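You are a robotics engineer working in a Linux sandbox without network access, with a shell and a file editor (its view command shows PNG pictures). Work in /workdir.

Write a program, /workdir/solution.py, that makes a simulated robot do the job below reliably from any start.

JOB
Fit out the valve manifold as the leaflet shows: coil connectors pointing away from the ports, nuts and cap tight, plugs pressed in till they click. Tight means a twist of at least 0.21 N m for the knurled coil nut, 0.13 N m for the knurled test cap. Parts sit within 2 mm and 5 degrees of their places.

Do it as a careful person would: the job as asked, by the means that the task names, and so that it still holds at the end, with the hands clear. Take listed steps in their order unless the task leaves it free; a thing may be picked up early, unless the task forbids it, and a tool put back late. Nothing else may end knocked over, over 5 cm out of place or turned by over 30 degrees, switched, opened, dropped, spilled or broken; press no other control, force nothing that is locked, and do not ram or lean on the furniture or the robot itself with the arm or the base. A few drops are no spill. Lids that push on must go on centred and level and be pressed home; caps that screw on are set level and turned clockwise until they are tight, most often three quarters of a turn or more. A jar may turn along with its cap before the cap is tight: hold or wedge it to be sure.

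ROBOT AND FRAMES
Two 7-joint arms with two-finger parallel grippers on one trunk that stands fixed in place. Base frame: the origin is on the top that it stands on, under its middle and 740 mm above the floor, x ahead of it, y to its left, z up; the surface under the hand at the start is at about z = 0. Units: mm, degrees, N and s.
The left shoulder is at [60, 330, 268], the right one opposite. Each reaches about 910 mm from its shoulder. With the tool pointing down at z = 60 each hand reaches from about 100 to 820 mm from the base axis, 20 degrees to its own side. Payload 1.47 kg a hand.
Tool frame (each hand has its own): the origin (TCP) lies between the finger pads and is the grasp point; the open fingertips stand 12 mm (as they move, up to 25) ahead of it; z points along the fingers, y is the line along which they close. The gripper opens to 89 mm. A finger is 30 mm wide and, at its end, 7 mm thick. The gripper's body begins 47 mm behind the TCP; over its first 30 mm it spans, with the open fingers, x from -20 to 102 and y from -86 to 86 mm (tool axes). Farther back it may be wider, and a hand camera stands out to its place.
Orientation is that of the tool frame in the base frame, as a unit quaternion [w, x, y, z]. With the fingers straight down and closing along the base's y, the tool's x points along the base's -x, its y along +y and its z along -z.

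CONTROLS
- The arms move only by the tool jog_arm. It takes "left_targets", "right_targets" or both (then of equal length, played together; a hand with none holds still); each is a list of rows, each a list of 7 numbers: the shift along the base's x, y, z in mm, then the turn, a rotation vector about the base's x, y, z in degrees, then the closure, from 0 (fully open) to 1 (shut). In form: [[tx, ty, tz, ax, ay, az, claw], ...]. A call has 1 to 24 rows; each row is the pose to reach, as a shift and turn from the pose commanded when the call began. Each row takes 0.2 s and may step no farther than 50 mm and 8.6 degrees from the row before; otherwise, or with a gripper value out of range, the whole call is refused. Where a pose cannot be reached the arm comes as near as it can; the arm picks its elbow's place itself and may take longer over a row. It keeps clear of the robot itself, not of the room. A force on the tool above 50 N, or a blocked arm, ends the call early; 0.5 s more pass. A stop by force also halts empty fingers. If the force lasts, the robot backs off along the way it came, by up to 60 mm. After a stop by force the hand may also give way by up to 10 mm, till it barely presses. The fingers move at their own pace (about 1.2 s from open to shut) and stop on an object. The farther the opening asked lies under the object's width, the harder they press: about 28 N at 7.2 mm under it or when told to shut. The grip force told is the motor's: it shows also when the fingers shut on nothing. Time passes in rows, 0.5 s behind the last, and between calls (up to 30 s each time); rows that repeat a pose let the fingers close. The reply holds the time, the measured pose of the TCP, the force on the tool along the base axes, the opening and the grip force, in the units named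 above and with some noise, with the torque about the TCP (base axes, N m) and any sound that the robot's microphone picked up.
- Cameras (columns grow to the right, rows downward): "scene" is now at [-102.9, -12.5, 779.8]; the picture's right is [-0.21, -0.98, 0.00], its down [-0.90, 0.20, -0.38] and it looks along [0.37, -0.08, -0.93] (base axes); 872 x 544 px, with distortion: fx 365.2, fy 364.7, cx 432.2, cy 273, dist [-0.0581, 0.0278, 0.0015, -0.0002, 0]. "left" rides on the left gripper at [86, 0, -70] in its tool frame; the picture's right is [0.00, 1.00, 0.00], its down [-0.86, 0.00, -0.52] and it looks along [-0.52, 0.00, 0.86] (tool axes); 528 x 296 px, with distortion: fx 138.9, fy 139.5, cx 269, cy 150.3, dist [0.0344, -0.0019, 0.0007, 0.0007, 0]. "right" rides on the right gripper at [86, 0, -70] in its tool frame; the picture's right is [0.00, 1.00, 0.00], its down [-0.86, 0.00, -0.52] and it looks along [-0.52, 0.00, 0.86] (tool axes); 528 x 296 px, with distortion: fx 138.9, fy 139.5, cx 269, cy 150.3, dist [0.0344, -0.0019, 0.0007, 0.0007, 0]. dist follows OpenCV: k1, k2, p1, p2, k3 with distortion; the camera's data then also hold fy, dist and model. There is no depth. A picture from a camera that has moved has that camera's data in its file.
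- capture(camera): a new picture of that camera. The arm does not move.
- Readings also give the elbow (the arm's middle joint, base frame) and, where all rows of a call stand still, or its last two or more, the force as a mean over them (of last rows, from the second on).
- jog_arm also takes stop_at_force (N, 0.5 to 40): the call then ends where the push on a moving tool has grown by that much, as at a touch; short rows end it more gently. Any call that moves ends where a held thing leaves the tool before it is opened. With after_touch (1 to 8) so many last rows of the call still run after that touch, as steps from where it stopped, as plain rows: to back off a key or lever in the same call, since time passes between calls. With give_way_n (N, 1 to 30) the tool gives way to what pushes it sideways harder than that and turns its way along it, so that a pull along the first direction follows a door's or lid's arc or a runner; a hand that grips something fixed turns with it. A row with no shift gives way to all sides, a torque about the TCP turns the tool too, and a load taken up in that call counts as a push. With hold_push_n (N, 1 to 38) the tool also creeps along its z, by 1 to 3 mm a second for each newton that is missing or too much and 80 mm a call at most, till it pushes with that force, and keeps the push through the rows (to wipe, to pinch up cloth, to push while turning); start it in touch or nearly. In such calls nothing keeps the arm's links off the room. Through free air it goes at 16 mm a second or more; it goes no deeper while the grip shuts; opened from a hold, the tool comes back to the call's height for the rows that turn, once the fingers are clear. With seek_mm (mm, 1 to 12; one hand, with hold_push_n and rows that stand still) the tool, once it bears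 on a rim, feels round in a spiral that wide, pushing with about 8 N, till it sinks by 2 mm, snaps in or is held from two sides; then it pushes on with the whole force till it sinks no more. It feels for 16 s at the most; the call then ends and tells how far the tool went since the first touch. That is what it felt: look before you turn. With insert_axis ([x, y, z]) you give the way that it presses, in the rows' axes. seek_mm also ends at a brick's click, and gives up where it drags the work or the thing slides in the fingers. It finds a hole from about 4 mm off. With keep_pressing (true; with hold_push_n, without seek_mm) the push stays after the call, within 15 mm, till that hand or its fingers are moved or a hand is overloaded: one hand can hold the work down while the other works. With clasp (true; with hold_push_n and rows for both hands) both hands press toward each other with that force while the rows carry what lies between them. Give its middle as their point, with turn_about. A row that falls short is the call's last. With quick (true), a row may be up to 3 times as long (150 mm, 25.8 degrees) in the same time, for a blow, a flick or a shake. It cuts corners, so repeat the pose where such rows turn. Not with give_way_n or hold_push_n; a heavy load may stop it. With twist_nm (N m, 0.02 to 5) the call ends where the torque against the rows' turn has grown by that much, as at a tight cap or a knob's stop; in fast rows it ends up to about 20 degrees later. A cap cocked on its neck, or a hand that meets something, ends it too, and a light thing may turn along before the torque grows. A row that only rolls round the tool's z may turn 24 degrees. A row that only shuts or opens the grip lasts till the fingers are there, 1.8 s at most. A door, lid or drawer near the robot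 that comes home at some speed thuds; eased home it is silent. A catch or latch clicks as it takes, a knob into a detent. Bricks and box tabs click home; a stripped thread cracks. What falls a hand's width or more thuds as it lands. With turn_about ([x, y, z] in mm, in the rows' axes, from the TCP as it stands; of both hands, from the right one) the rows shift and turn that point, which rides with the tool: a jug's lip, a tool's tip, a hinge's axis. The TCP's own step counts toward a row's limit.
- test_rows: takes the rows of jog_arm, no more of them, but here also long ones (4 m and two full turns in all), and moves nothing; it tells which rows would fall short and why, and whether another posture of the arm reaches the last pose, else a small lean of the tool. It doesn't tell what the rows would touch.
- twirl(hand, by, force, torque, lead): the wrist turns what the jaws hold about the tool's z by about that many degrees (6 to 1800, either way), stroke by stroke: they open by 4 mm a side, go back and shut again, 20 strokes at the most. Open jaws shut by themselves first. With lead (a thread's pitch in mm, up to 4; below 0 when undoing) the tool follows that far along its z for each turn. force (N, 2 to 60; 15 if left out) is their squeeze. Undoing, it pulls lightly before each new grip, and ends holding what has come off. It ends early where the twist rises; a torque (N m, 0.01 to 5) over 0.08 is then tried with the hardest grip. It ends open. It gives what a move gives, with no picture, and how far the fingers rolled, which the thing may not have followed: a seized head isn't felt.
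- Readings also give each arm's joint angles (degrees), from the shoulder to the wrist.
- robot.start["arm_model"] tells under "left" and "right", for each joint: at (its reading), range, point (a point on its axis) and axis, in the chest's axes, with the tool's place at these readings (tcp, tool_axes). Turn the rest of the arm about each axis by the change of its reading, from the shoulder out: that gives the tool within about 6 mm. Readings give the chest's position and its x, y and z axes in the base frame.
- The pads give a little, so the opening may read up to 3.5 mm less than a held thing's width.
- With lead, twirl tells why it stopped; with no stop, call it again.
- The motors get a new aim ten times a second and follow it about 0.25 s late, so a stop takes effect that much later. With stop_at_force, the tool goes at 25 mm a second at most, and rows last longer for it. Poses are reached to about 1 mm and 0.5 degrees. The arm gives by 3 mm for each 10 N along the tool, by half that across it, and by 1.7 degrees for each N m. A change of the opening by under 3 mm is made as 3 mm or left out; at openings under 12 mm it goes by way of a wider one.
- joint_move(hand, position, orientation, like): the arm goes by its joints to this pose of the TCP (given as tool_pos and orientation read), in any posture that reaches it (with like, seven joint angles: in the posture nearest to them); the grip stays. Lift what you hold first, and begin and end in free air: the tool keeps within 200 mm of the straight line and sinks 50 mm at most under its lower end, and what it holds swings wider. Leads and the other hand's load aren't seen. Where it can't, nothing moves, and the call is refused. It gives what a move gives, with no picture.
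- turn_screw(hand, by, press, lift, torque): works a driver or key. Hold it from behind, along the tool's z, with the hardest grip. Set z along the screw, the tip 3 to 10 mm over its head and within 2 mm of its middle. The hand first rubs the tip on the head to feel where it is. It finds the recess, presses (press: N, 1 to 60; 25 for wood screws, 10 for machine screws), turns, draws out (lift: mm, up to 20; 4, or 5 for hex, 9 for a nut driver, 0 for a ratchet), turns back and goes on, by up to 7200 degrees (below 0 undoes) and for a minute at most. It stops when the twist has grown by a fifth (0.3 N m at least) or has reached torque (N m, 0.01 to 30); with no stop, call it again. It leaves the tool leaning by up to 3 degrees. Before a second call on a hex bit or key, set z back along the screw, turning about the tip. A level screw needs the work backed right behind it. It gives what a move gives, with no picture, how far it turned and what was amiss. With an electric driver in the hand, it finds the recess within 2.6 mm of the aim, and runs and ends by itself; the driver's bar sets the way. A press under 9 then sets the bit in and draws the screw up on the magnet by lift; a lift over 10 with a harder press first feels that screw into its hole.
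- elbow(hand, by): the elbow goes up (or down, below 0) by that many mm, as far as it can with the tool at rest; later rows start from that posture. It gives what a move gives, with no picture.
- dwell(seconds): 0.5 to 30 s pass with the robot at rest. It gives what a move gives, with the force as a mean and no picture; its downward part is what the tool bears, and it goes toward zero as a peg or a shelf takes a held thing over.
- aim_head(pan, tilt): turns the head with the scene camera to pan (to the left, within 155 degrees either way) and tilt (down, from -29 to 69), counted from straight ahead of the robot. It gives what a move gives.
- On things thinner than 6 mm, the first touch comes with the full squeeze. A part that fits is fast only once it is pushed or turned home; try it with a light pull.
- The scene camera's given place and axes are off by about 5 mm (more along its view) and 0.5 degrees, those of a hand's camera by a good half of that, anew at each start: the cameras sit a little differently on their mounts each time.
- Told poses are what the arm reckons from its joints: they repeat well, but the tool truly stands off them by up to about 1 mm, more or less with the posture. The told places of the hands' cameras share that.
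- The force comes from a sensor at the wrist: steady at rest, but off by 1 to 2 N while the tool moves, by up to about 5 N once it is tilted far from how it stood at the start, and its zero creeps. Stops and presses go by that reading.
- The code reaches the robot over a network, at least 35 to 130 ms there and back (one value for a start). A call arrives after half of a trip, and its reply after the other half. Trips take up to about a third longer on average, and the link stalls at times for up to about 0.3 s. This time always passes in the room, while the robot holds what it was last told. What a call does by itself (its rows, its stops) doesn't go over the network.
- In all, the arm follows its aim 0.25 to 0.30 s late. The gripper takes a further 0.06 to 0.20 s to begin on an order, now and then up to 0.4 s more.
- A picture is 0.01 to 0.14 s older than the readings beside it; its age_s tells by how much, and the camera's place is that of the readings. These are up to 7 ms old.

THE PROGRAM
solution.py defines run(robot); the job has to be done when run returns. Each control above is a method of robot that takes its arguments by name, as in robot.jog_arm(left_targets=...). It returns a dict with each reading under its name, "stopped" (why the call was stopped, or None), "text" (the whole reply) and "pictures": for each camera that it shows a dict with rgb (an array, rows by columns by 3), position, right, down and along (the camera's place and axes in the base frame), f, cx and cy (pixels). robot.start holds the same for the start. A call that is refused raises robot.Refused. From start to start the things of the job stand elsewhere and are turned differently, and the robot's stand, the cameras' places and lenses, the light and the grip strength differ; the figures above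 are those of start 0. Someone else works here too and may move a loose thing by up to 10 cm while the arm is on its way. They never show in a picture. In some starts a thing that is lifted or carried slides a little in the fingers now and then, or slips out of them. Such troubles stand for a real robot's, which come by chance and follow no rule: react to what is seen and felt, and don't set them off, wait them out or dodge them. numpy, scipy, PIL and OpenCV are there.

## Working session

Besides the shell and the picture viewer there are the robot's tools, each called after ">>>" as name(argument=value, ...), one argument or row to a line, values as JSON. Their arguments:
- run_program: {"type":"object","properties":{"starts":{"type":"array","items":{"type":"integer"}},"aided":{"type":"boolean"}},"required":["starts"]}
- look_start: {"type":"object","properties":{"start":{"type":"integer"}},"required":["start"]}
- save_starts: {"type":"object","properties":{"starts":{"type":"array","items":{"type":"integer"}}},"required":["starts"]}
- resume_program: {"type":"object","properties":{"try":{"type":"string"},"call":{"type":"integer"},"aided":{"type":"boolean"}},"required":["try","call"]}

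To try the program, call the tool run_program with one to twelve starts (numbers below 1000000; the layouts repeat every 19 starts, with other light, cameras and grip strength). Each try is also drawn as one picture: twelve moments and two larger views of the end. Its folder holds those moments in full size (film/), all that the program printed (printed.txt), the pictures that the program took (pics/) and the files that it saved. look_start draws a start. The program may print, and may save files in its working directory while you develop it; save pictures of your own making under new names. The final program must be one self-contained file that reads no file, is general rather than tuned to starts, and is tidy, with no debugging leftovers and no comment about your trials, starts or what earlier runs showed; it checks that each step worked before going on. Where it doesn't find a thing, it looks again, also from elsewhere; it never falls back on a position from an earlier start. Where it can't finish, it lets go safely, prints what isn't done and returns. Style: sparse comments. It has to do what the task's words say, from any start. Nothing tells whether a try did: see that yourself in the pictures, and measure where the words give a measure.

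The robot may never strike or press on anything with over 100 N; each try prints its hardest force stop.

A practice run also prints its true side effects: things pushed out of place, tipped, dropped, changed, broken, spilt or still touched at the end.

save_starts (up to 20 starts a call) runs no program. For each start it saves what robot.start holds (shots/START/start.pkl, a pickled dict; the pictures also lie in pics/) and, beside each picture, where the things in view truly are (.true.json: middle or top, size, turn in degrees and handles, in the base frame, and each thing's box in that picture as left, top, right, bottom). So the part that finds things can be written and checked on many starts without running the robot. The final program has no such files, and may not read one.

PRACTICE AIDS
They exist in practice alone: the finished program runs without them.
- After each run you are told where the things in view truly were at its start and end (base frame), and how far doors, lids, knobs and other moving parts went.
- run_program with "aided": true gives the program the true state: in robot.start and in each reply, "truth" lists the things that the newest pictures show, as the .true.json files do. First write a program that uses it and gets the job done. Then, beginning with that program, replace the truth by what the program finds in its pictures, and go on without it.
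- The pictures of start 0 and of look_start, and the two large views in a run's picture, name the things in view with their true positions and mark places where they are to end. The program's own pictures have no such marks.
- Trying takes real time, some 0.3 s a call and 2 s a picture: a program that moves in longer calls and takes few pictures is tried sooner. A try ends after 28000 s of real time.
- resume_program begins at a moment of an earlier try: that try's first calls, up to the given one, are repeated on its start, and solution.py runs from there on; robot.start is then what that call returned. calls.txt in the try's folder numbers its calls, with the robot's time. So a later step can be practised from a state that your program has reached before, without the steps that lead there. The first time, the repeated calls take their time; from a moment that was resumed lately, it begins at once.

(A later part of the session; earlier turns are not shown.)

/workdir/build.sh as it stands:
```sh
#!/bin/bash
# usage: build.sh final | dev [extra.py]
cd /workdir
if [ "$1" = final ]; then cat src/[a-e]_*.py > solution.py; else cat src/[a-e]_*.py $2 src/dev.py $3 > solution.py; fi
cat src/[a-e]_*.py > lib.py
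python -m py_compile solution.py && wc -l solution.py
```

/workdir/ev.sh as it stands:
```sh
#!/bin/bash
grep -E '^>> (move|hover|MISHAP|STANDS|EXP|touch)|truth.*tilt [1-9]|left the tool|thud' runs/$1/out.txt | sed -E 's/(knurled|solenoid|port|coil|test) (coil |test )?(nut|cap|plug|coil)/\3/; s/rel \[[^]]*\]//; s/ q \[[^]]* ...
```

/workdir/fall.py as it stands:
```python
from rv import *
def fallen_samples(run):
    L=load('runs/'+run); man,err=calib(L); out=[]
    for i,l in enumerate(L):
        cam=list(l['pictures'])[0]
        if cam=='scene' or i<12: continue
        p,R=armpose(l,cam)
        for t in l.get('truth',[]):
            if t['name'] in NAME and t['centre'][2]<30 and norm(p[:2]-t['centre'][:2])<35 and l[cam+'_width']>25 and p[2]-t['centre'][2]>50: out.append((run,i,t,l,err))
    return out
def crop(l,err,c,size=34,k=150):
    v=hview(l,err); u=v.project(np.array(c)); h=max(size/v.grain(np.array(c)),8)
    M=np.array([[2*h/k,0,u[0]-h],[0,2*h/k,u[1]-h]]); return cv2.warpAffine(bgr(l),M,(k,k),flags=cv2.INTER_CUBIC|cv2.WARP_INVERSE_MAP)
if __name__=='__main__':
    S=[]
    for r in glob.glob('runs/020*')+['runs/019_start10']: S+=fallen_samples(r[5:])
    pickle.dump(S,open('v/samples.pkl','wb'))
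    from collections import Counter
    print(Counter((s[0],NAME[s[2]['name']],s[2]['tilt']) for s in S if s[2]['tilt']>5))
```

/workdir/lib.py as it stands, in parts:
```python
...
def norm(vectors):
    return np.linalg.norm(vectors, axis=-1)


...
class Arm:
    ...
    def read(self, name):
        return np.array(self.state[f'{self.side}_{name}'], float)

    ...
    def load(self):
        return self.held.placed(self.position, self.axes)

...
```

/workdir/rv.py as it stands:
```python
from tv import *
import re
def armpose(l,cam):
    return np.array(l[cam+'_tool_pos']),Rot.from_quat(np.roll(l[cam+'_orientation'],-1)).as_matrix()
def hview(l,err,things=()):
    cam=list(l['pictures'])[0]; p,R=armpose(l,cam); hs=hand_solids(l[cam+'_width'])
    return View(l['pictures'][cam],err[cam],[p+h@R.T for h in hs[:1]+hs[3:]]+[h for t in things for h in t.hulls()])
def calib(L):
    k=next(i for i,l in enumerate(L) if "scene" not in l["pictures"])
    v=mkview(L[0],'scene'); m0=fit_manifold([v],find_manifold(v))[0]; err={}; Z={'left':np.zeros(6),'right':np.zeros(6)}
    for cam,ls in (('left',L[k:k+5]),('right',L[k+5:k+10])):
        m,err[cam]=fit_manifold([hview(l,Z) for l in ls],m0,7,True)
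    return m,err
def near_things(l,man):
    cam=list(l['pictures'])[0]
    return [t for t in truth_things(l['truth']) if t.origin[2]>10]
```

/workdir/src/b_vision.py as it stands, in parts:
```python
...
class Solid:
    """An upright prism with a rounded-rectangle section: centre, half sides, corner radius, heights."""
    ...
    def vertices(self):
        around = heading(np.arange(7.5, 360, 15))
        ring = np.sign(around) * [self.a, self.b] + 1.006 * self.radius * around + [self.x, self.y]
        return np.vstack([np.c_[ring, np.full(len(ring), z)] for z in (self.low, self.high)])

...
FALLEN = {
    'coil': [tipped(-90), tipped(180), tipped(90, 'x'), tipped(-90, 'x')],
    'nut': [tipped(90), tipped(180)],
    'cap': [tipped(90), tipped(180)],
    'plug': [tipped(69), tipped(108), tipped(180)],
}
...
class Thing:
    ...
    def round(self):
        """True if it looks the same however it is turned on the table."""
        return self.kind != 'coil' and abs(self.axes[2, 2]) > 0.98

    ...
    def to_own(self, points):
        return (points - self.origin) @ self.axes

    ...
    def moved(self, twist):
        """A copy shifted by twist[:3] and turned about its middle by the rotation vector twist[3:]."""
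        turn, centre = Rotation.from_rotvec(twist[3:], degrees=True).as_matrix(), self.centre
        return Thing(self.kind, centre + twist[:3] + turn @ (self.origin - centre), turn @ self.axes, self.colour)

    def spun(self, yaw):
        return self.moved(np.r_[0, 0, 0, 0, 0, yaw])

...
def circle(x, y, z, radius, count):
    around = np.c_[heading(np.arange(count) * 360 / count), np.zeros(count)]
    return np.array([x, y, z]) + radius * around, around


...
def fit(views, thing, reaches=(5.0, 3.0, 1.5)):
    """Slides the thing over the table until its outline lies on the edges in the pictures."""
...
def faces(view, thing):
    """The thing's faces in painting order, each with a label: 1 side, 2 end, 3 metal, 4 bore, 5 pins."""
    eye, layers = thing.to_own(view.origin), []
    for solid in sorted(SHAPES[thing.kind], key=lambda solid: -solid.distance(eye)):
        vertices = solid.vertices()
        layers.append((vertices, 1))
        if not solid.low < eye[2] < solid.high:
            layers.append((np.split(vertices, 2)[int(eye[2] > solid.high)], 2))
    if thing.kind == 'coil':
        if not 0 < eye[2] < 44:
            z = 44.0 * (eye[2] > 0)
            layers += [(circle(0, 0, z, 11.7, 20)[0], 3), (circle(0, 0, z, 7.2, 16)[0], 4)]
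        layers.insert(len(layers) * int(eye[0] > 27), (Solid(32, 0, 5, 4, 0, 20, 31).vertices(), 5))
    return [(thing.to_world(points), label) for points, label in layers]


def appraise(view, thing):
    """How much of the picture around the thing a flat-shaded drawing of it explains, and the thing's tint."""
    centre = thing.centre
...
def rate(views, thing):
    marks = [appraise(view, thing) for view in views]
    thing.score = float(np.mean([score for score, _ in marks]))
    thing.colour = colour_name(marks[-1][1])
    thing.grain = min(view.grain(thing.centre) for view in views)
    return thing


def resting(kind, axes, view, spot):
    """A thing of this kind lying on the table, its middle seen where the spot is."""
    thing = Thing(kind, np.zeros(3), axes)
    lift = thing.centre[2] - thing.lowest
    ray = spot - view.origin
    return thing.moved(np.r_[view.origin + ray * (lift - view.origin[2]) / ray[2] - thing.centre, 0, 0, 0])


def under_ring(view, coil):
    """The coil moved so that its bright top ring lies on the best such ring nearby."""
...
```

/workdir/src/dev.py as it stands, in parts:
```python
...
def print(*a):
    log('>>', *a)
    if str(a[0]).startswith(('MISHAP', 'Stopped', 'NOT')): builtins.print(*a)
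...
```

View /workdir/v/a.png

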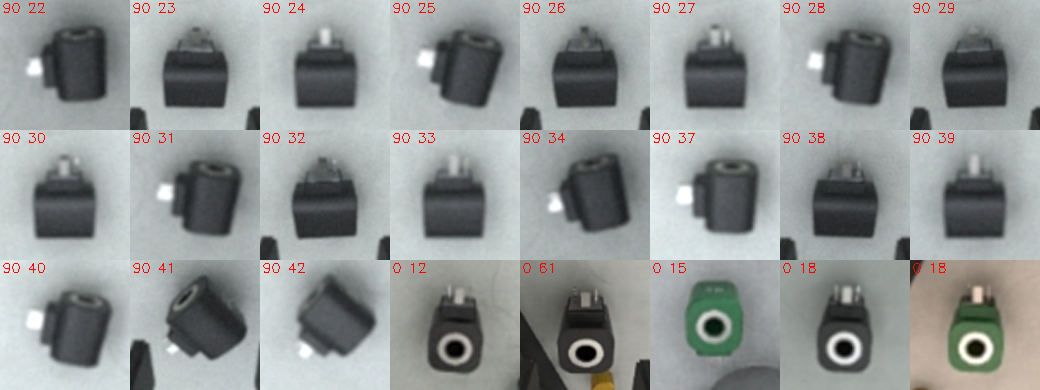

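```bash
cd /workdir; cp -r src src_020; python - <<'E'
s=open('src/b_vision.py').read()
s=s.replace("""        layers.insert(len(layers) * int(eye[0] > 27), (Solid(32, 0, 5, 4, 0, 20, 31).vertices(), 5))
""","""        layers.insert(len(layers) * int(eye[0] > 27), (Solid(32, 0, 5, 4, 0, 20, 31).vertices(), 5))
    elif thing.kind in ('nut', 'cap') and eye[2] < -3:
        floor = circle(0, 0, 11, 6.7, 16)[0]
        floor += (eye - floor) * 11 / (11 - eye[2])
        layers += [(circle(0, 0, 0, 6.7, 16)[0], 4), (floor / np.maximum(norm(floor) / 6, 1)[:, None], 3)]
""")
s=s.replace('''1 side, 2 end, 3 metal, 4 bore, 5 pins."""''','''1 side, 2 end, 3 ring or floor, 4 bore, 5 pins."""''')
open('src/b_vision.py','w').write(s)
E
./build.sh final; cat > t22.py <<'E'
from fall import *
import multiprocessing as mp
S=pickle.load(open('v/samples.pkl','rb'))
def one(i):
    run,k,t,l,err=S[i]; v=hview(l,err); kind=NAME[t['name']]; spot=np.array(t['centre'],float)+[1,-1,0]
    res=[]
    for axes in [np.eye(3)]+FALLEN[kind]:
        first=resting(kind,axes,v,spot)
        if kind=='coil' and first.upright: first=under_ring(v,first)
        st=[rate([v],first.spun(y)) for y in range(0,1 if first.round else 360,18)]
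        G=[rate([v],fit([v],t)) for t in sorted(st,key=lambda t:-t.score)[:4]]
        b=max(G,key=lambda t:t.score); r=[b.score]
        if kind in('nut','cap') and not first.round:
            o=rate([v],fit([v],b.moved(np.r_[0,0,0,0,0,180]))); r=sorted([b,o],key=lambda t:-t.to_own(v.origin)[2]); r=[x.score for x in r]
        res+=r
    cam=list(l['pictures'])[0]
    return kind,int(round(t['tilt']/10)*10),'near' if armpose(l,cam)[0][2]<130 else 'far',res
if __name__=='__main__':
    idx=[i for i,s in enumerate(S) if NAME[s[2]['name']] in sys.argv[1:] and (s[2]['tilt']>10 or i%3==0)]
    R=mp.Pool(2).map(one,idx)
    for key in sorted({r[:3] for r in R}):
        A=np.array([r[3] for r in R if r[:3]==key]); D=A-A.max(1,keepdims=True)
        print(key,len(A),'best %.2f..%.2f'%(A.max(1).min(),A.max(1).max()),'wins',np.bincount(A.argmax(1),minlength=A.shape[1]))
        true={0:0,180:-1,110:2}.get(key[1])
        if true is not None: D=A-A[:,[true]]
        np.set_printoptions(precision=3); print('    min',D.min(0),'med',np.median(D,0),'max',D.max(0))
E
time python t22.py nut cap plug
```

```text
1358 solution.py
('cap', 0, 'far') 4 best 0.77..0.81 wins [0 0 0 4]
    min [ 0.    -0.087 -0.076  0.022] med [ 0.    -0.066 -0.046  0.03 ] max [ 0.    -0.06  -0.028  0.059]
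('cap', 0, 'near') 3 best 0.78..0.80 wins [0 0 0 3]
    min [ 0.    -0.068 -0.053  0.013] med [ 0.    -0.06  -0.027  0.017] max [ 0.    -0.052 -0.     0.06 ]
('cap', 90, 'far') 8 best 0.66..0.80 wins [0 0 1 7]
    min [-0.068 -0.156 -0.145 -0.02 ] med [-0.046 -0.045 -0.037  0.   ] max [-0.01  -0.004  0.     0.   ]
('cap', 90, 'near') 7 best 0.67..0.83 wins [0 1 2 4]
    min [-0.098 -0.087 -0.069 -0.088] med [-0.049 -0.039 -0.026  0.   ] max [-0.014  0.     0.     0.   ]
('cap', 180, 'far') 13 best 0.58..0.78 wins [ 0  0  0 13]
    min [-0.239 -0.306 -0.258  0.   ] med [-0.168 -0.222 -0.204  0.   ] max [-0.038 -0.048 -0.013  0.   ]
('cap', 180, 'near') 3 best 0.70..0.82 wins [0 0 0 3]
    min [-0.196 -0.228 -0.201  0.   ] med [-0.165 -0.209 -0.195  0.   ] max [-0.092 -0.118 -0.101  0.   ]
('nut', 0, 'far') 12 best 0.81..0.88 wins [ 0  0  0 12]
    min [ 0.    -0.238 -0.235  0.   ] med [ 0.    -0.116 -0.109  0.001] max [ 0.    -0.073 -0.069  0.005]
('nut', 0, 'near') 16 best 0.67..0.86 wins [ 1  0  0 15]
    min [ 0.    -0.185 -0.171 -0.   ] med [ 0.    -0.073 -0.061  0.001] max [ 0.    -0.029 -0.026  0.006]
('nut', 90, 'far') 13 best 0.75..0.83 wins [ 0  3 10  0]
    min [-0.138 -0.036 -0.001 -0.129] med [-0.088 -0.003  0.    -0.083] max [-0.032  0.     0.    -0.025]
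('nut', 90, 'near') 15 best 0.74..0.90 wins [ 0  1 12  2]
    min [-0.148 -0.053 -0.021 -0.146] med [-0.058 -0.002  0.    -0.054] max [-0.004  0.     0.     0.   ]
('nut', 180, 'far') 14 best 0.69..0.88 wins [ 0  0  0 14]
    min [-0.239 -0.508 -0.473  0.   ] med [-0.202 -0.257 -0.278  0.   ] max [-0.17  -0.186 -0.191  0.   ]
('nut', 180, 'near') 6 best 0.81..0.85 wins [0 0 0 6]
    min [-0.188 -0.406 -0.394  0.   ] med [-0.155 -0.196 -0.191  0.   ] max [-0.14  -0.149 -0.147  0.   ]
('plug', 0, 'far') 15 best 0.65..0.80 wins [ 4  0  1 10]
    min [ 0.    -0.146 -0.118 -0.022] med [ 0.    -0.095 -0.073  0.003] max [ 0.    -0.059  0.026  0.02 ]
('plug', 0, 'near') 26 best 0.71..0.80 wins [25  1  0  0]
    min [ 0.    -0.104 -0.063 -0.057] med [ 0.    -0.073 -0.038 -0.014] max [ 0.     0.011 -0.019 -0.001]
('plug', 110, 'far') 18 best 0.59..0.82 wins [ 2  3 12  1]
    min [-0.143 -0.061  0.    -0.145] med [-0.055 -0.022  0.    -0.053] max [0.034 0.016 0.    0.024]
('plug', 110, 'near') 18 best 0.63..0.86 wins [ 0  1 16  1]
    min [-0.197 -0.048  0.    -0.179] med [-0.068 -0.02   0.    -0.082] max [0.028 0.001 0.    0.03 ]
real	0m29.220s
user	0m55.774s
sys	0m0.229s
```

```bash
cd /workdir; ./ev.sh 020_start15 150 | head -44; grep -n 'loose' runs/020_start15/out.txt | tail -12 | sed -E 's/yellca[^ ]* //; s/(yell|blue|red)pl[^ ]* ?//g' | cut -c1-200
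```

```text
move coil grey right 0.02 [403.5 174.5 46.1 125.8 0 ] [290.2 210.8 89.1 113.2 0 ] 0 True 
hover coil grey 0.78 [403.5 174.3 22 ] up=[0 0 1.] yaw 4 [-0 -0.2 0 ]
touch [-1.2 0.3 0.2]
move coil green left 0.22 [339.1 539.5 46.1 46.6 0 ] [290.3 149.8 89.1 218.1 0 ] 0 True 
hover coil green 0.81 [338.9 539.4 22 ] up=[0 0 1.] yaw -97 [-0.2 -0.1 0 ]
touch [0.7 0.8 42.1]
MISHAP the part is not where it was seen
move coil grey right 0.24 [259 311 46.1 265.7 0 ] [290.8 86.6 89.1 118.8 0 ] 0 True 
hover coil grey 0.74 [259.6 311.2 22 ] up=[0 0 1.] yaw -202 [0.6 0.1 0 ]
touch [0.8 0.2 -0.2]
move nut grey left 1.14 [106.4 -149.9 27.8 194 0 ] [290.9 212 114.8 320 0 ] 280 True 
hover nut grey 0.84 [106.8 -149.8 8 ] up=[0 0 1.] yaw 0 [0.4 0 0 ]
#197 jog l t451 [319.5, -87.5, 174.9] yaw 157.7 tilt 0.4 F [-0.2, 0.2, 0.2] Mz 0 w 0 thud stopped in row 14 (left hand): the held thing left the tool
MISHAP the part slipped out of the fingers
 truth nut [494, -28, 8] yaw 63 tilt 180 [0, 16]
MISHAP the part is not where it was seen
 truth nut [494, -28, 8] yaw 63 tilt 180 [0, 16]
move nut grey left 1.56 [196.8 -237.5 30.8 109.6 15 ] [381.9 -236.2 30.8 123.7 15 ] 0 False 
hover nut grey 0.83 [193.4 -239.4 8 ] up=[0 0 1.] yaw 0 [0.2 0.4 0 ]
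move nut grey left 0.28 [379 -241 27.8 236 0 ] [290.9 212 114.8 320 0 ] 280 True 
hover nut grey 0.82 [379.5 -240.5 8 ] up=[0 0 1.] yaw 0 [0.5 0.4 0 ]
touch [1.5 -0.6 7.4]
move nut grey right 0.97 [93.6 -43.5 29.1 231.7 52 ] [315.9 -106.1 30.9 180 -38 ] 0 False up=[-0 0 -1.] yaw 0
hover nut grey 0.70 [83.1 -32.1 8 ] up=[-0 0 -1.] yaw 0 [-1.8 2.6 0 ]
 truth nut [299, -118, 14] yaw -46 tilt 90 [-3, 31]
move nut grey right 4 [300.2 -115.9 30.8 183.2 -25 ] [382.4 2.5 31 180 -25 ] 0 False up=[-1 0 0.] yaw -135
 truth nut [299, -118, 14] yaw -46 tilt 90 [-3, 31]
hover nut grey 0.86 [297.4 -119.1 14 ] up=[-1 0 0.] yaw -136 [-0.4 -0.8 0 ]
 truth nut [383, -1, 14] yaw -44 tilt 90 [-1, 29]
move nut grey right 0.78 [392.2 9 30.9 183.4 -30 ] [367 -71 27.5 180 60 ] 0 False up=[-1 0 0.] yaw 49
 truth nut [383, -1, 14] yaw -44 tilt 90 [-1, 29]
hover nut grey 0.90 [381.4 -2.2 14 ] up=[-1 0 0.] yaw 46 [-1.3 -0.3 0 ]
#315 jog r t749 [391.7, 7.2, 172.4] yaw -134.3 tilt -30 F [0, -0.5, 0] Mz -0.01 w 0 stopped in row 5 (right hand): the held thing left the tool
MISHAP the part slipped out of the fingers
move nut grey right 0.78 [333.3 0.7 27.8 180 0 ] [290.3 149.7 114.8 320 0 ] 280 True 
hover nut grey 0.67 [333.4 0.4 8 ] up=[0 0 1.] yaw 0 [0.1 -0.3 0 ]
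touch [-0.7 -0.3 10.1]
MISHAP the part is not where it was seen
 truth nut [494, -28, 8] yaw 63 tilt 180 [0, 16]
MISHAP the part is not where it was seen
 truth nut [494, -28, 8] yaw 63 tilt 180 [0, 16]
MISHAP the part is not where it was seen
 truth nut [494, -28, 8] yaw 63 tilt 180 [0, 16]
MISHAP the part is not where it was seen
990:   loose greynu(500,-27)0.43 greynu~(-21,309)0.61 greynu~(558,-398)0.34
993:   loose greynu(500,-27)0.43 greynu~(-21,309)0.61 greynu~(558,-398)0.34
996:   loose greynu(500,-27)0.43 greynu~(-21,309)0.61 greynu~(558,-398)0.34
999:   loose greynu~(-21,309)0.61 greynu~(558,-398)0.34 greynu(493,-29)0.41
1002:   loose greynu~(-21,309)0.61 greynu~(558,-398)0.34 greyco~(489,-31)0.35
1007:   loose greynu~(-21,309)0.61 greynu~(558,-398)0.34 greyco~(489,-31)0.35 greynu~(-55,-567)0.35 greyco~(121,-692)0.58 greynu~(371,-651)0.33
1010:   loose greynu~(-21,309)0.61 greyco~(489,-31)0.35
1013:   loose greynu~(-21,309)0.61 greynu~(493,-27)0.40
1016:   loose greynu(493,-28)0.36
1021:   loose greynu~(500,-27)0.45 greynu~(201,417)0.56 greynu~(558,-404)0.33
1025:   loose greynu~(500,-27)0.45 greynu~(558,-404)0.33 yellca(323,301)0.78
1028:   loose greynu~(500,-27)0.45 greynu~(558,-404)0.33 yellca(323,301)0.77
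```

```bash
cd /workdir; cat > t23.py <<'E'
# in-hand offsets at the tracking picture vs at the hover picture
import re,glob,sys
import numpy as np
for r in sorted(glob.glob('runs/%s*'%sys.argv[1])):
    L=open(r+'/out.txt').read().split('\n'); out=[]
    for i,l in enumerate(L):
        if l.startswith('>> track'):
            j=i-1; T=[]
            while L[j].startswith('   truth'): T.append(L[j]); j-=1
            for t in T:
                m=re.match(r'\s+truth (.*?) \[(.*?)\] rel \[(.*?)\] yaw (\S+) tilt (\S+)',t); c=eval(m[2]); rel=np.array(m[3].split(),float)
                if c[2]>108:
                    k=m[1].split()[-1]; z0={'coil':-24.1,'nut':-19.8,'cap':-18.5,'plug':-26}[k]
                    out.append('%s(%.0f,%.0f,%.0f)%s'%(k[:2],rel[0],rel[1],rel[2]-z0,'t'+m[5] if int(m[5])>1 else ''))
    print(r[5:],' '.join(out[:13]))
E
python t23.py 020; python t23.py 019; grep -n -m1 -B34 -A3 'thread did not catch' runs/020_start10/out.txt | sed -E 's/ q \[[^]]*\]//; s/stopped in row/STOP/' | cut -c1-190
```

```text
020_start0 
020_start10 co(10,-1,-0) co(5,0,-2) co(11,0,-0) nu(-1,0,-6) nu(-1,-0,0) nu(-1,0,-0) nu(0,2,0)t180 nu(0,1,-1)
020_start12 
020_start14 co(8,-0,-0) co(10,-0,-0) co(9,-1,0) nu(0,0,-0) nu(-0,0,0)
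020_start15 co(10,-1,-1) co(9,0,0) co(9,0,-1) nu(-1,2,0) nu(-1,-1,1)
020_start17 co(11,1,0) co(9,0,-1) co(11,-0,-0) nu(-1,-1,-0) nu(0,1,0) nu(1,1,0) ca(2,2,1) pl(-2,1,0) pl(-1,0,0) pl(-3,0,0) pl(-0,-0,0)
020_start18 
020_start2 
020_start3 co(11,0,-0) co(10,0,1) co(8,-0,1) nu(-1,2,-1) nu(-0,1,-1) nu(0,2,-0) ca(0,1,-0) pl(-1,0,0) pl(1,0,0) pl(-1,1,1) pl(2,-3,-2)
020_start4 co(8,-0,0) co(9,1,-1) co(11,-0,-1) nu(0,1,0) nu(0,0,-0) nu(0,2,-1) ca(-1,-1,1) pl(1,0,0) pl(1,1,-0) pl(-1,-0,0) pl(-0,-0,0) pl(1,0,1) pl(1,0,-0)
020_start5 co(9,0,-0) co(7,1,-3) co(11,0,0) nu(-0,2,0) nu(1,3,0) nu(1,3,0) ca(0,2,0) pl(0,-0,1) pl(2,0,-2) pl(0,1,0) pl(-1,-0,1)
020_start9 co(9,0,-1) co(10,0,-5)t2 co(10,0,0) nu(0,0,-0) nu(0,1,-0) nu(1,0,0) ca(0,1,-1) pl(-1,0,0) pl(3,0,-3) pl(-1,-1,1) pl(2,-2,-1)
019_start1 co(8,1,0) co(8,0,-0) co(8,1,-0) nu(-0,0,0) nu(0,0,0) nu(-1,-0,0) ca(-0,0,-0) pl(-2,-0,-1) pl(2,-3,-2) pl(-2,1,1) pl(0,0,1)
019_start10 co(12,-0,-0) co(8,0,0)
019_start13 co(7,0,-3) co(8,-0,-0) co(8,-0,-1) nu(1,-0,0) nu(1,-0,0) nu(1,-2,-1) ca(0,0,0) pl(-2,2,-3) pl(-2,-3,-2) pl(-1,0,0) pl(0,0,0)
019_start14 co(8,-1,-1) co(9,-0,-1) co(10,-1,-5)t2 nu(0,-0,0) nu(-1,-0,0)
019_start16 co(11,0,0) co(10,0,0) co(11,-0,-4) nu(-1,2,1) nu(0,1,0) nu(0,1,0) ca(0,0,0) pl(0,-0,-1) pl(2,-0,-1) pl(-0,0,0) pl(0,-0,1)
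019_start2 co(11,0,0) co(8,1,0) co(9,-0,0) nu(0,1,-1) nu(-0,-0,0) nu(0,1,-0) ca(0,0,0) pl(0,1,-0) pl(0,0,-0) pl(-1,0,0) pl(-2,-0,0)
019_start4 co(8,0,-0) co(11,1,0)
019_start6 co(10,0,-1) co(10,0,0) co(9,-0,0) nu(0,-0,-0) nu(0,0,1) nu(-0,0,-0) ca(-1,-1,-2) pl(-1,-6,-4) pl(-3,-1,-2) pl(-3,-0,-3) pl(-4,-1,-3)
136-   truth knurled coil nut [385.0, -364.0, 8.0] rel [  0.8   0.6 -65.3] yaw -4.0 tilt 0 [0.0, 16.0]
137->> hover nut grey 0.82 [ 383.5 -364.     8. ] up=[0. 0. 1.] yaw 0 [-0.1 -0.1  0. ]
138-#98 jog r t193 [383.5, -364.2, 28.1] yaw -130.1 tilt 0.0 F [-0.8, -0.6, -0.1] Mz 0.0 w 43.7 {'stop_at_force': 6}   
139-#99 jog r t195 [383.5, -364.2, 28.1] yaw -130.1 tilt 0.0 F [-0.83, -0.57, 0.13] Mz 0.0 w 27.7    
140-#100 jog r t198 [352.7, -184.6, 175.0] yaw -57.8 tilt 0.0 F [-0.6, -0.8, -0.8] Mz 0.0 w 27.7    
141-#101 jog r t202 [289.9, 11.8, 149.6] yaw 16.0 tilt 0.1 F [-1.1, -0.1, -0.5] Mz 0.0 w 27.7    
142-#102 capture right pic 26
143-   truth solenoid coil [300.0, 12.0, 65.0] rel [ 10.1   0.2 -84.6] yaw -90.0 tilt 0 [43.0, 87.0]
144-   truth knurled coil nut [289.0, 12.0, 124.0] rel [ -0.9   0.2 -25.6] yaw 139.0 tilt 0 [116.0, 132.0]
145->> track 93.0 [263.4 -50.6   0. ] -0.2
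146-#103 jog r t203 [290.1, 11.4, 139.4] yaw 15.9 tilt 0.0 F [-0.5, -0.5, -0.7] Mz 0.0 w 27.7    
147-#104 jog r t204 [290.8, 11.8, 128.7] yaw 16.0 tilt -0.0 F [-0.6, -0.8, 0.5] Mz -0.01 w 27.7 {'stop_at_force': 6}  STOP 2 (right hand): the force on the tool changed by as much as was ask
148->> touch [ 1.1  0.4 13.6]
149-#105 jog r t221 [290.8, 11.0, 128.1] yaw 17.9 tilt -0.4 F [-0.59, 0.4, 7.43] Mz 0.0 w 27.7 {'hold_push_n': 9, 'seek_mm': 4, 'insert_axis': [0, 0, -1]}   
150-#106 jog r t223 [290.8, 11.0, 128.1] yaw 17.9 tilt -0.5 F [-3.11, -0.19, 15.47] Mz 0.0 w 27.7    
151-#107 jog r t228 [290.5, 11.8, 126.8] yaw -151.4 tilt 0.2 F [-4.4, -1.6, 14.3] Mz 0.02 w 27.7    
152-#108 jog r t229 [290.5, 11.7, 126.9] yaw -151.5 tilt 0.3 F [2.22, 5.9, -1.67] Mz 0.02 w 27.7    
153-#109 jog r t230 [290.5, 11.8, 126.9] yaw -151.5 tilt 0.3 F [0.19, 2.65, 5.05] Mz 0.02 w 27.7    
154-#110 jog r t231 [290.5, 11.7, 126.9] yaw -151.5 tilt 0.3 F [5.52, 11.16, -12.62] Mz 0.01 w 27.7    
155-#111 jog r t237 [290.4, 8.8, 130.3] yaw 18.2 tilt -0.1 F [-0.6, -0.5, -0.5] Mz 0.0 w 27.7    
156-#112 jog r t238 [290.7, 11.0, 130.0] yaw 18.3 tilt -0.4 F [-0.4, 2.2, -0.6] Mz 0.0 w 27.2 {'stop_at_force': 6}  STOP 1 (right hand): the force on the tool changed by as much as was asked
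157-#113 jog r t255 [291.0, 11.7, 128.7] yaw 18.2 tilt -0.1 F [-0.81, 0.11, 7.43] Mz 0.0 w 27.7 {'hold_push_n': 9, 'seek_mm': 4, 'insert_axis': [0, 0, -1]}   
158-#114 jog r t256 [291.0, 11.8, 128.6] yaw 18.1 tilt -0.1 F [-3.37, -3.61, 13.23] Mz 0.0 w 27.7    
159-#115 jog r t261 [290.6, 11.9, 127.8] yaw -151.8 tilt 0.2 F [-3.4, -1.8, 10.7] Mz 0.03 w 27.7    
160-#116 jog r t262 [290.6, 11.8, 127.9] yaw -151.8 tilt 0.2 F [0.37, 4.07, -2.09] Mz 0.02 w 27.2    
161-#117 jog r t264 [290.6, 11.9, 127.9] yaw -151.8 tilt 0.2 F [-1.53, 1.35, 4.31] Mz 0.02 w 27.7    
162-#118 jog r t265 [290.6, 11.8, 127.9] yaw -151.8 tilt 0.4 F [3.69, 9.61, -13.15] Mz 0.01 w 27.2    
163-#119 jog r t270 [291.4, 10.1, 132.8] yaw 17.8 tilt 0.2 F [-0.5, 0.0, -0.4] Mz 0.0 w 27.7    
164-#120 jog r t271 [291.6, 9.7, 130.2] yaw 17.8 tilt 0.1 F [-0.8, -0.5, -0.1] Mz 0.0 w 27.7 {'stop_at_force': 6}  STOP 1 (right hand): the force on the tool changed by as much as was asked;
165-#121 jog r t279 [291.2, 7.3, 130.4] yaw 17.7 tilt -0.9 F [-2.27, -0.88, 7.18] Mz -0.01 w 27.7 {'hold_push_n': 9, 'seek_mm': 4, 'insert_axis': [0, 0, -1]}  STOP 3 (right hand): it sank an
166-#122 jog r t281 [291.6, 7.8, 130.4] yaw 17.7 tilt -1.1 F [-1.09, -1.33, 4.11] Mz 0.0 w 27.7    
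167-#123 jog r t286 [290.1, 13.2, 130.4] yaw -151.9 tilt -0.8 F [-2.3, 4.8, 1.7] Mz 0.01 w 27.7    
168-#124 jog r t287 [290.6, 11.9, 133.2] yaw -152.0 tilt -0.9 F [-1.75, 4.3, -0.78] Mz 0.01 w 27.7    
169-#125 jog r t288 [291.1, 11.6, 133.4] yaw -152.1 tilt -0.9 F [-2.48, -0.25, 7.23] Mz 0.01 w 27.7    
170:>> MISHAP the thread did not catch
171-#126 jog r t290 [291.0, 10.0, 144.2] yaw -152.2 tilt -0.9 F [-0.37, -0.5, -0.53] Mz 0.0 w 27.7 {'stop_at_force': 25}   
172-#127 jog r t291 [291.0, 10.1, 175.1] yaw -152.2 tilt -0.9 F [-0.28, -0.48, -0.23] Mz 0.0 w 27.7    
173-#128 jog r t295 [319.3, -640.1, 250.2] yaw 129.9 tilt -0.0 F [-0.4, -0.1, -0.7] Mz 0.0 w 27.7    
```

```bash
cd /workdir; grep -B2 'left the tool' runs/*/out.txt | grep -v '^--' | grep jog | sed -E 's/runs\///; s/\/out.txt//; s/ q \[[^]]*\]//; s/ F \[[^]]*\]//; s/Mz [^ ]*//; s/yaw [^ ]* //; s/: the held.*//; s/ +/ /g' | cut -c1-130
```

```text
019_start10-#72 jog l t141 [424.7, 330.5, 46.3] tilt 0.1 w 54.0 {'stop_at_force': 6} 
019_start10-#73 jog l t142 [424.7, 330.5, 46.4] tilt 0.1 w 38.1 
019_start10:#74 jog l t144 [412.9, 330.6, 175.0] tilt 0.3 w 0.0 stopped in row 4 (left hand)
020_start10-#248 jog r t605 [382.3, -361.3, 27.9] tilt -0.2 w 43.1 {'stop_at_force': 6} 
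020_start10-#249 jog r t607 [382.3, -361.4, 28.0] tilt -0.2 w 27.7 
020_start10:#250 jog r t610 [352.4, -213.6, 174.9] tilt -0.1 w 0.0 thud stopped in row 13 (right hand)
020_start10-#487 jog l t1185 [209.9, 138.5, 31.5] tilt -30.0 w 43.7 {'stop_at_force': 6} 
020_start10-#488 jog l t1186 [210.0, 138.6, 31.5] tilt -30.0 w 28.3 
020_start10:#489 jog l t1188 [210.4, 138.4, 174.9] tilt -29.8 w 0.0 stopped in row 5 (left hand)
020_start10-#567 jog r t1400 [220.5, 149.6, 28.3] tilt 0.1 w 36.7 {'stop_at_force': 6} 
020_start10-#568 jog r t1401 [220.5, 149.5, 28.3] tilt 0.1 w 22.1 
020_start10:#569 jog r t1403 [319.6, 139.6, 174.5] tilt 0.2 w 0.0 thud stopped in row 8 (right hand)
020_start10-#645 jog l t1568 [258.3, 149.8, 27.5] tilt -0.1 w 36.7 {'stop_at_force': 6} 
020_start10-#646 jog l t1570 [258.2, 149.9, 27.4] tilt -0.1 w 21.6 
020_start10:#647 jog l t1571 [311.7, 150.2, 174.9] tilt 0.1 w 0.0 thud stopped in row 6 (left hand)
020_start14-#57 jog r t120 [225.8, 228.0, 46.2] tilt 0.0 w 53.6 {'stop_at_force': 6} 
020_start14-#58 jog r t122 [225.9, 227.9, 46.2] tilt 0.0 w 38.8 
020_start14:#59 jog r t124 [242.0, 228.1, 174.9] tilt 0.4 w 0.0 stopped in row 4 (right hand)
020_start15-#195 jog l t447 [107.2, -149.7, 27.4] tilt 0.0 w 42.8 {'stop_at_force': 6} 
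020_start15-#196 jog l t448 [107.5, -150.1, 27.5] tilt -0.4 w 27.6 
020_start15:#197 jog l t451 [319.5, -87.5, 174.9] tilt 0.4 w 0.0 thud stopped in row 14 (left hand)
020_start15-#313 jog r t747 [391.7, 8.3, 31.4] tilt -30.0 w 43.5 {'stop_at_force': 6} 
020_start15-#314 jog r t748 [392.1, 8.1, 31.6] tilt -30.0 w 27.6 
020_start15:#315 jog r t749 [391.7, 7.2, 172.4] tilt -30.0 w 0.0 stopped in row 5 (right hand)
```

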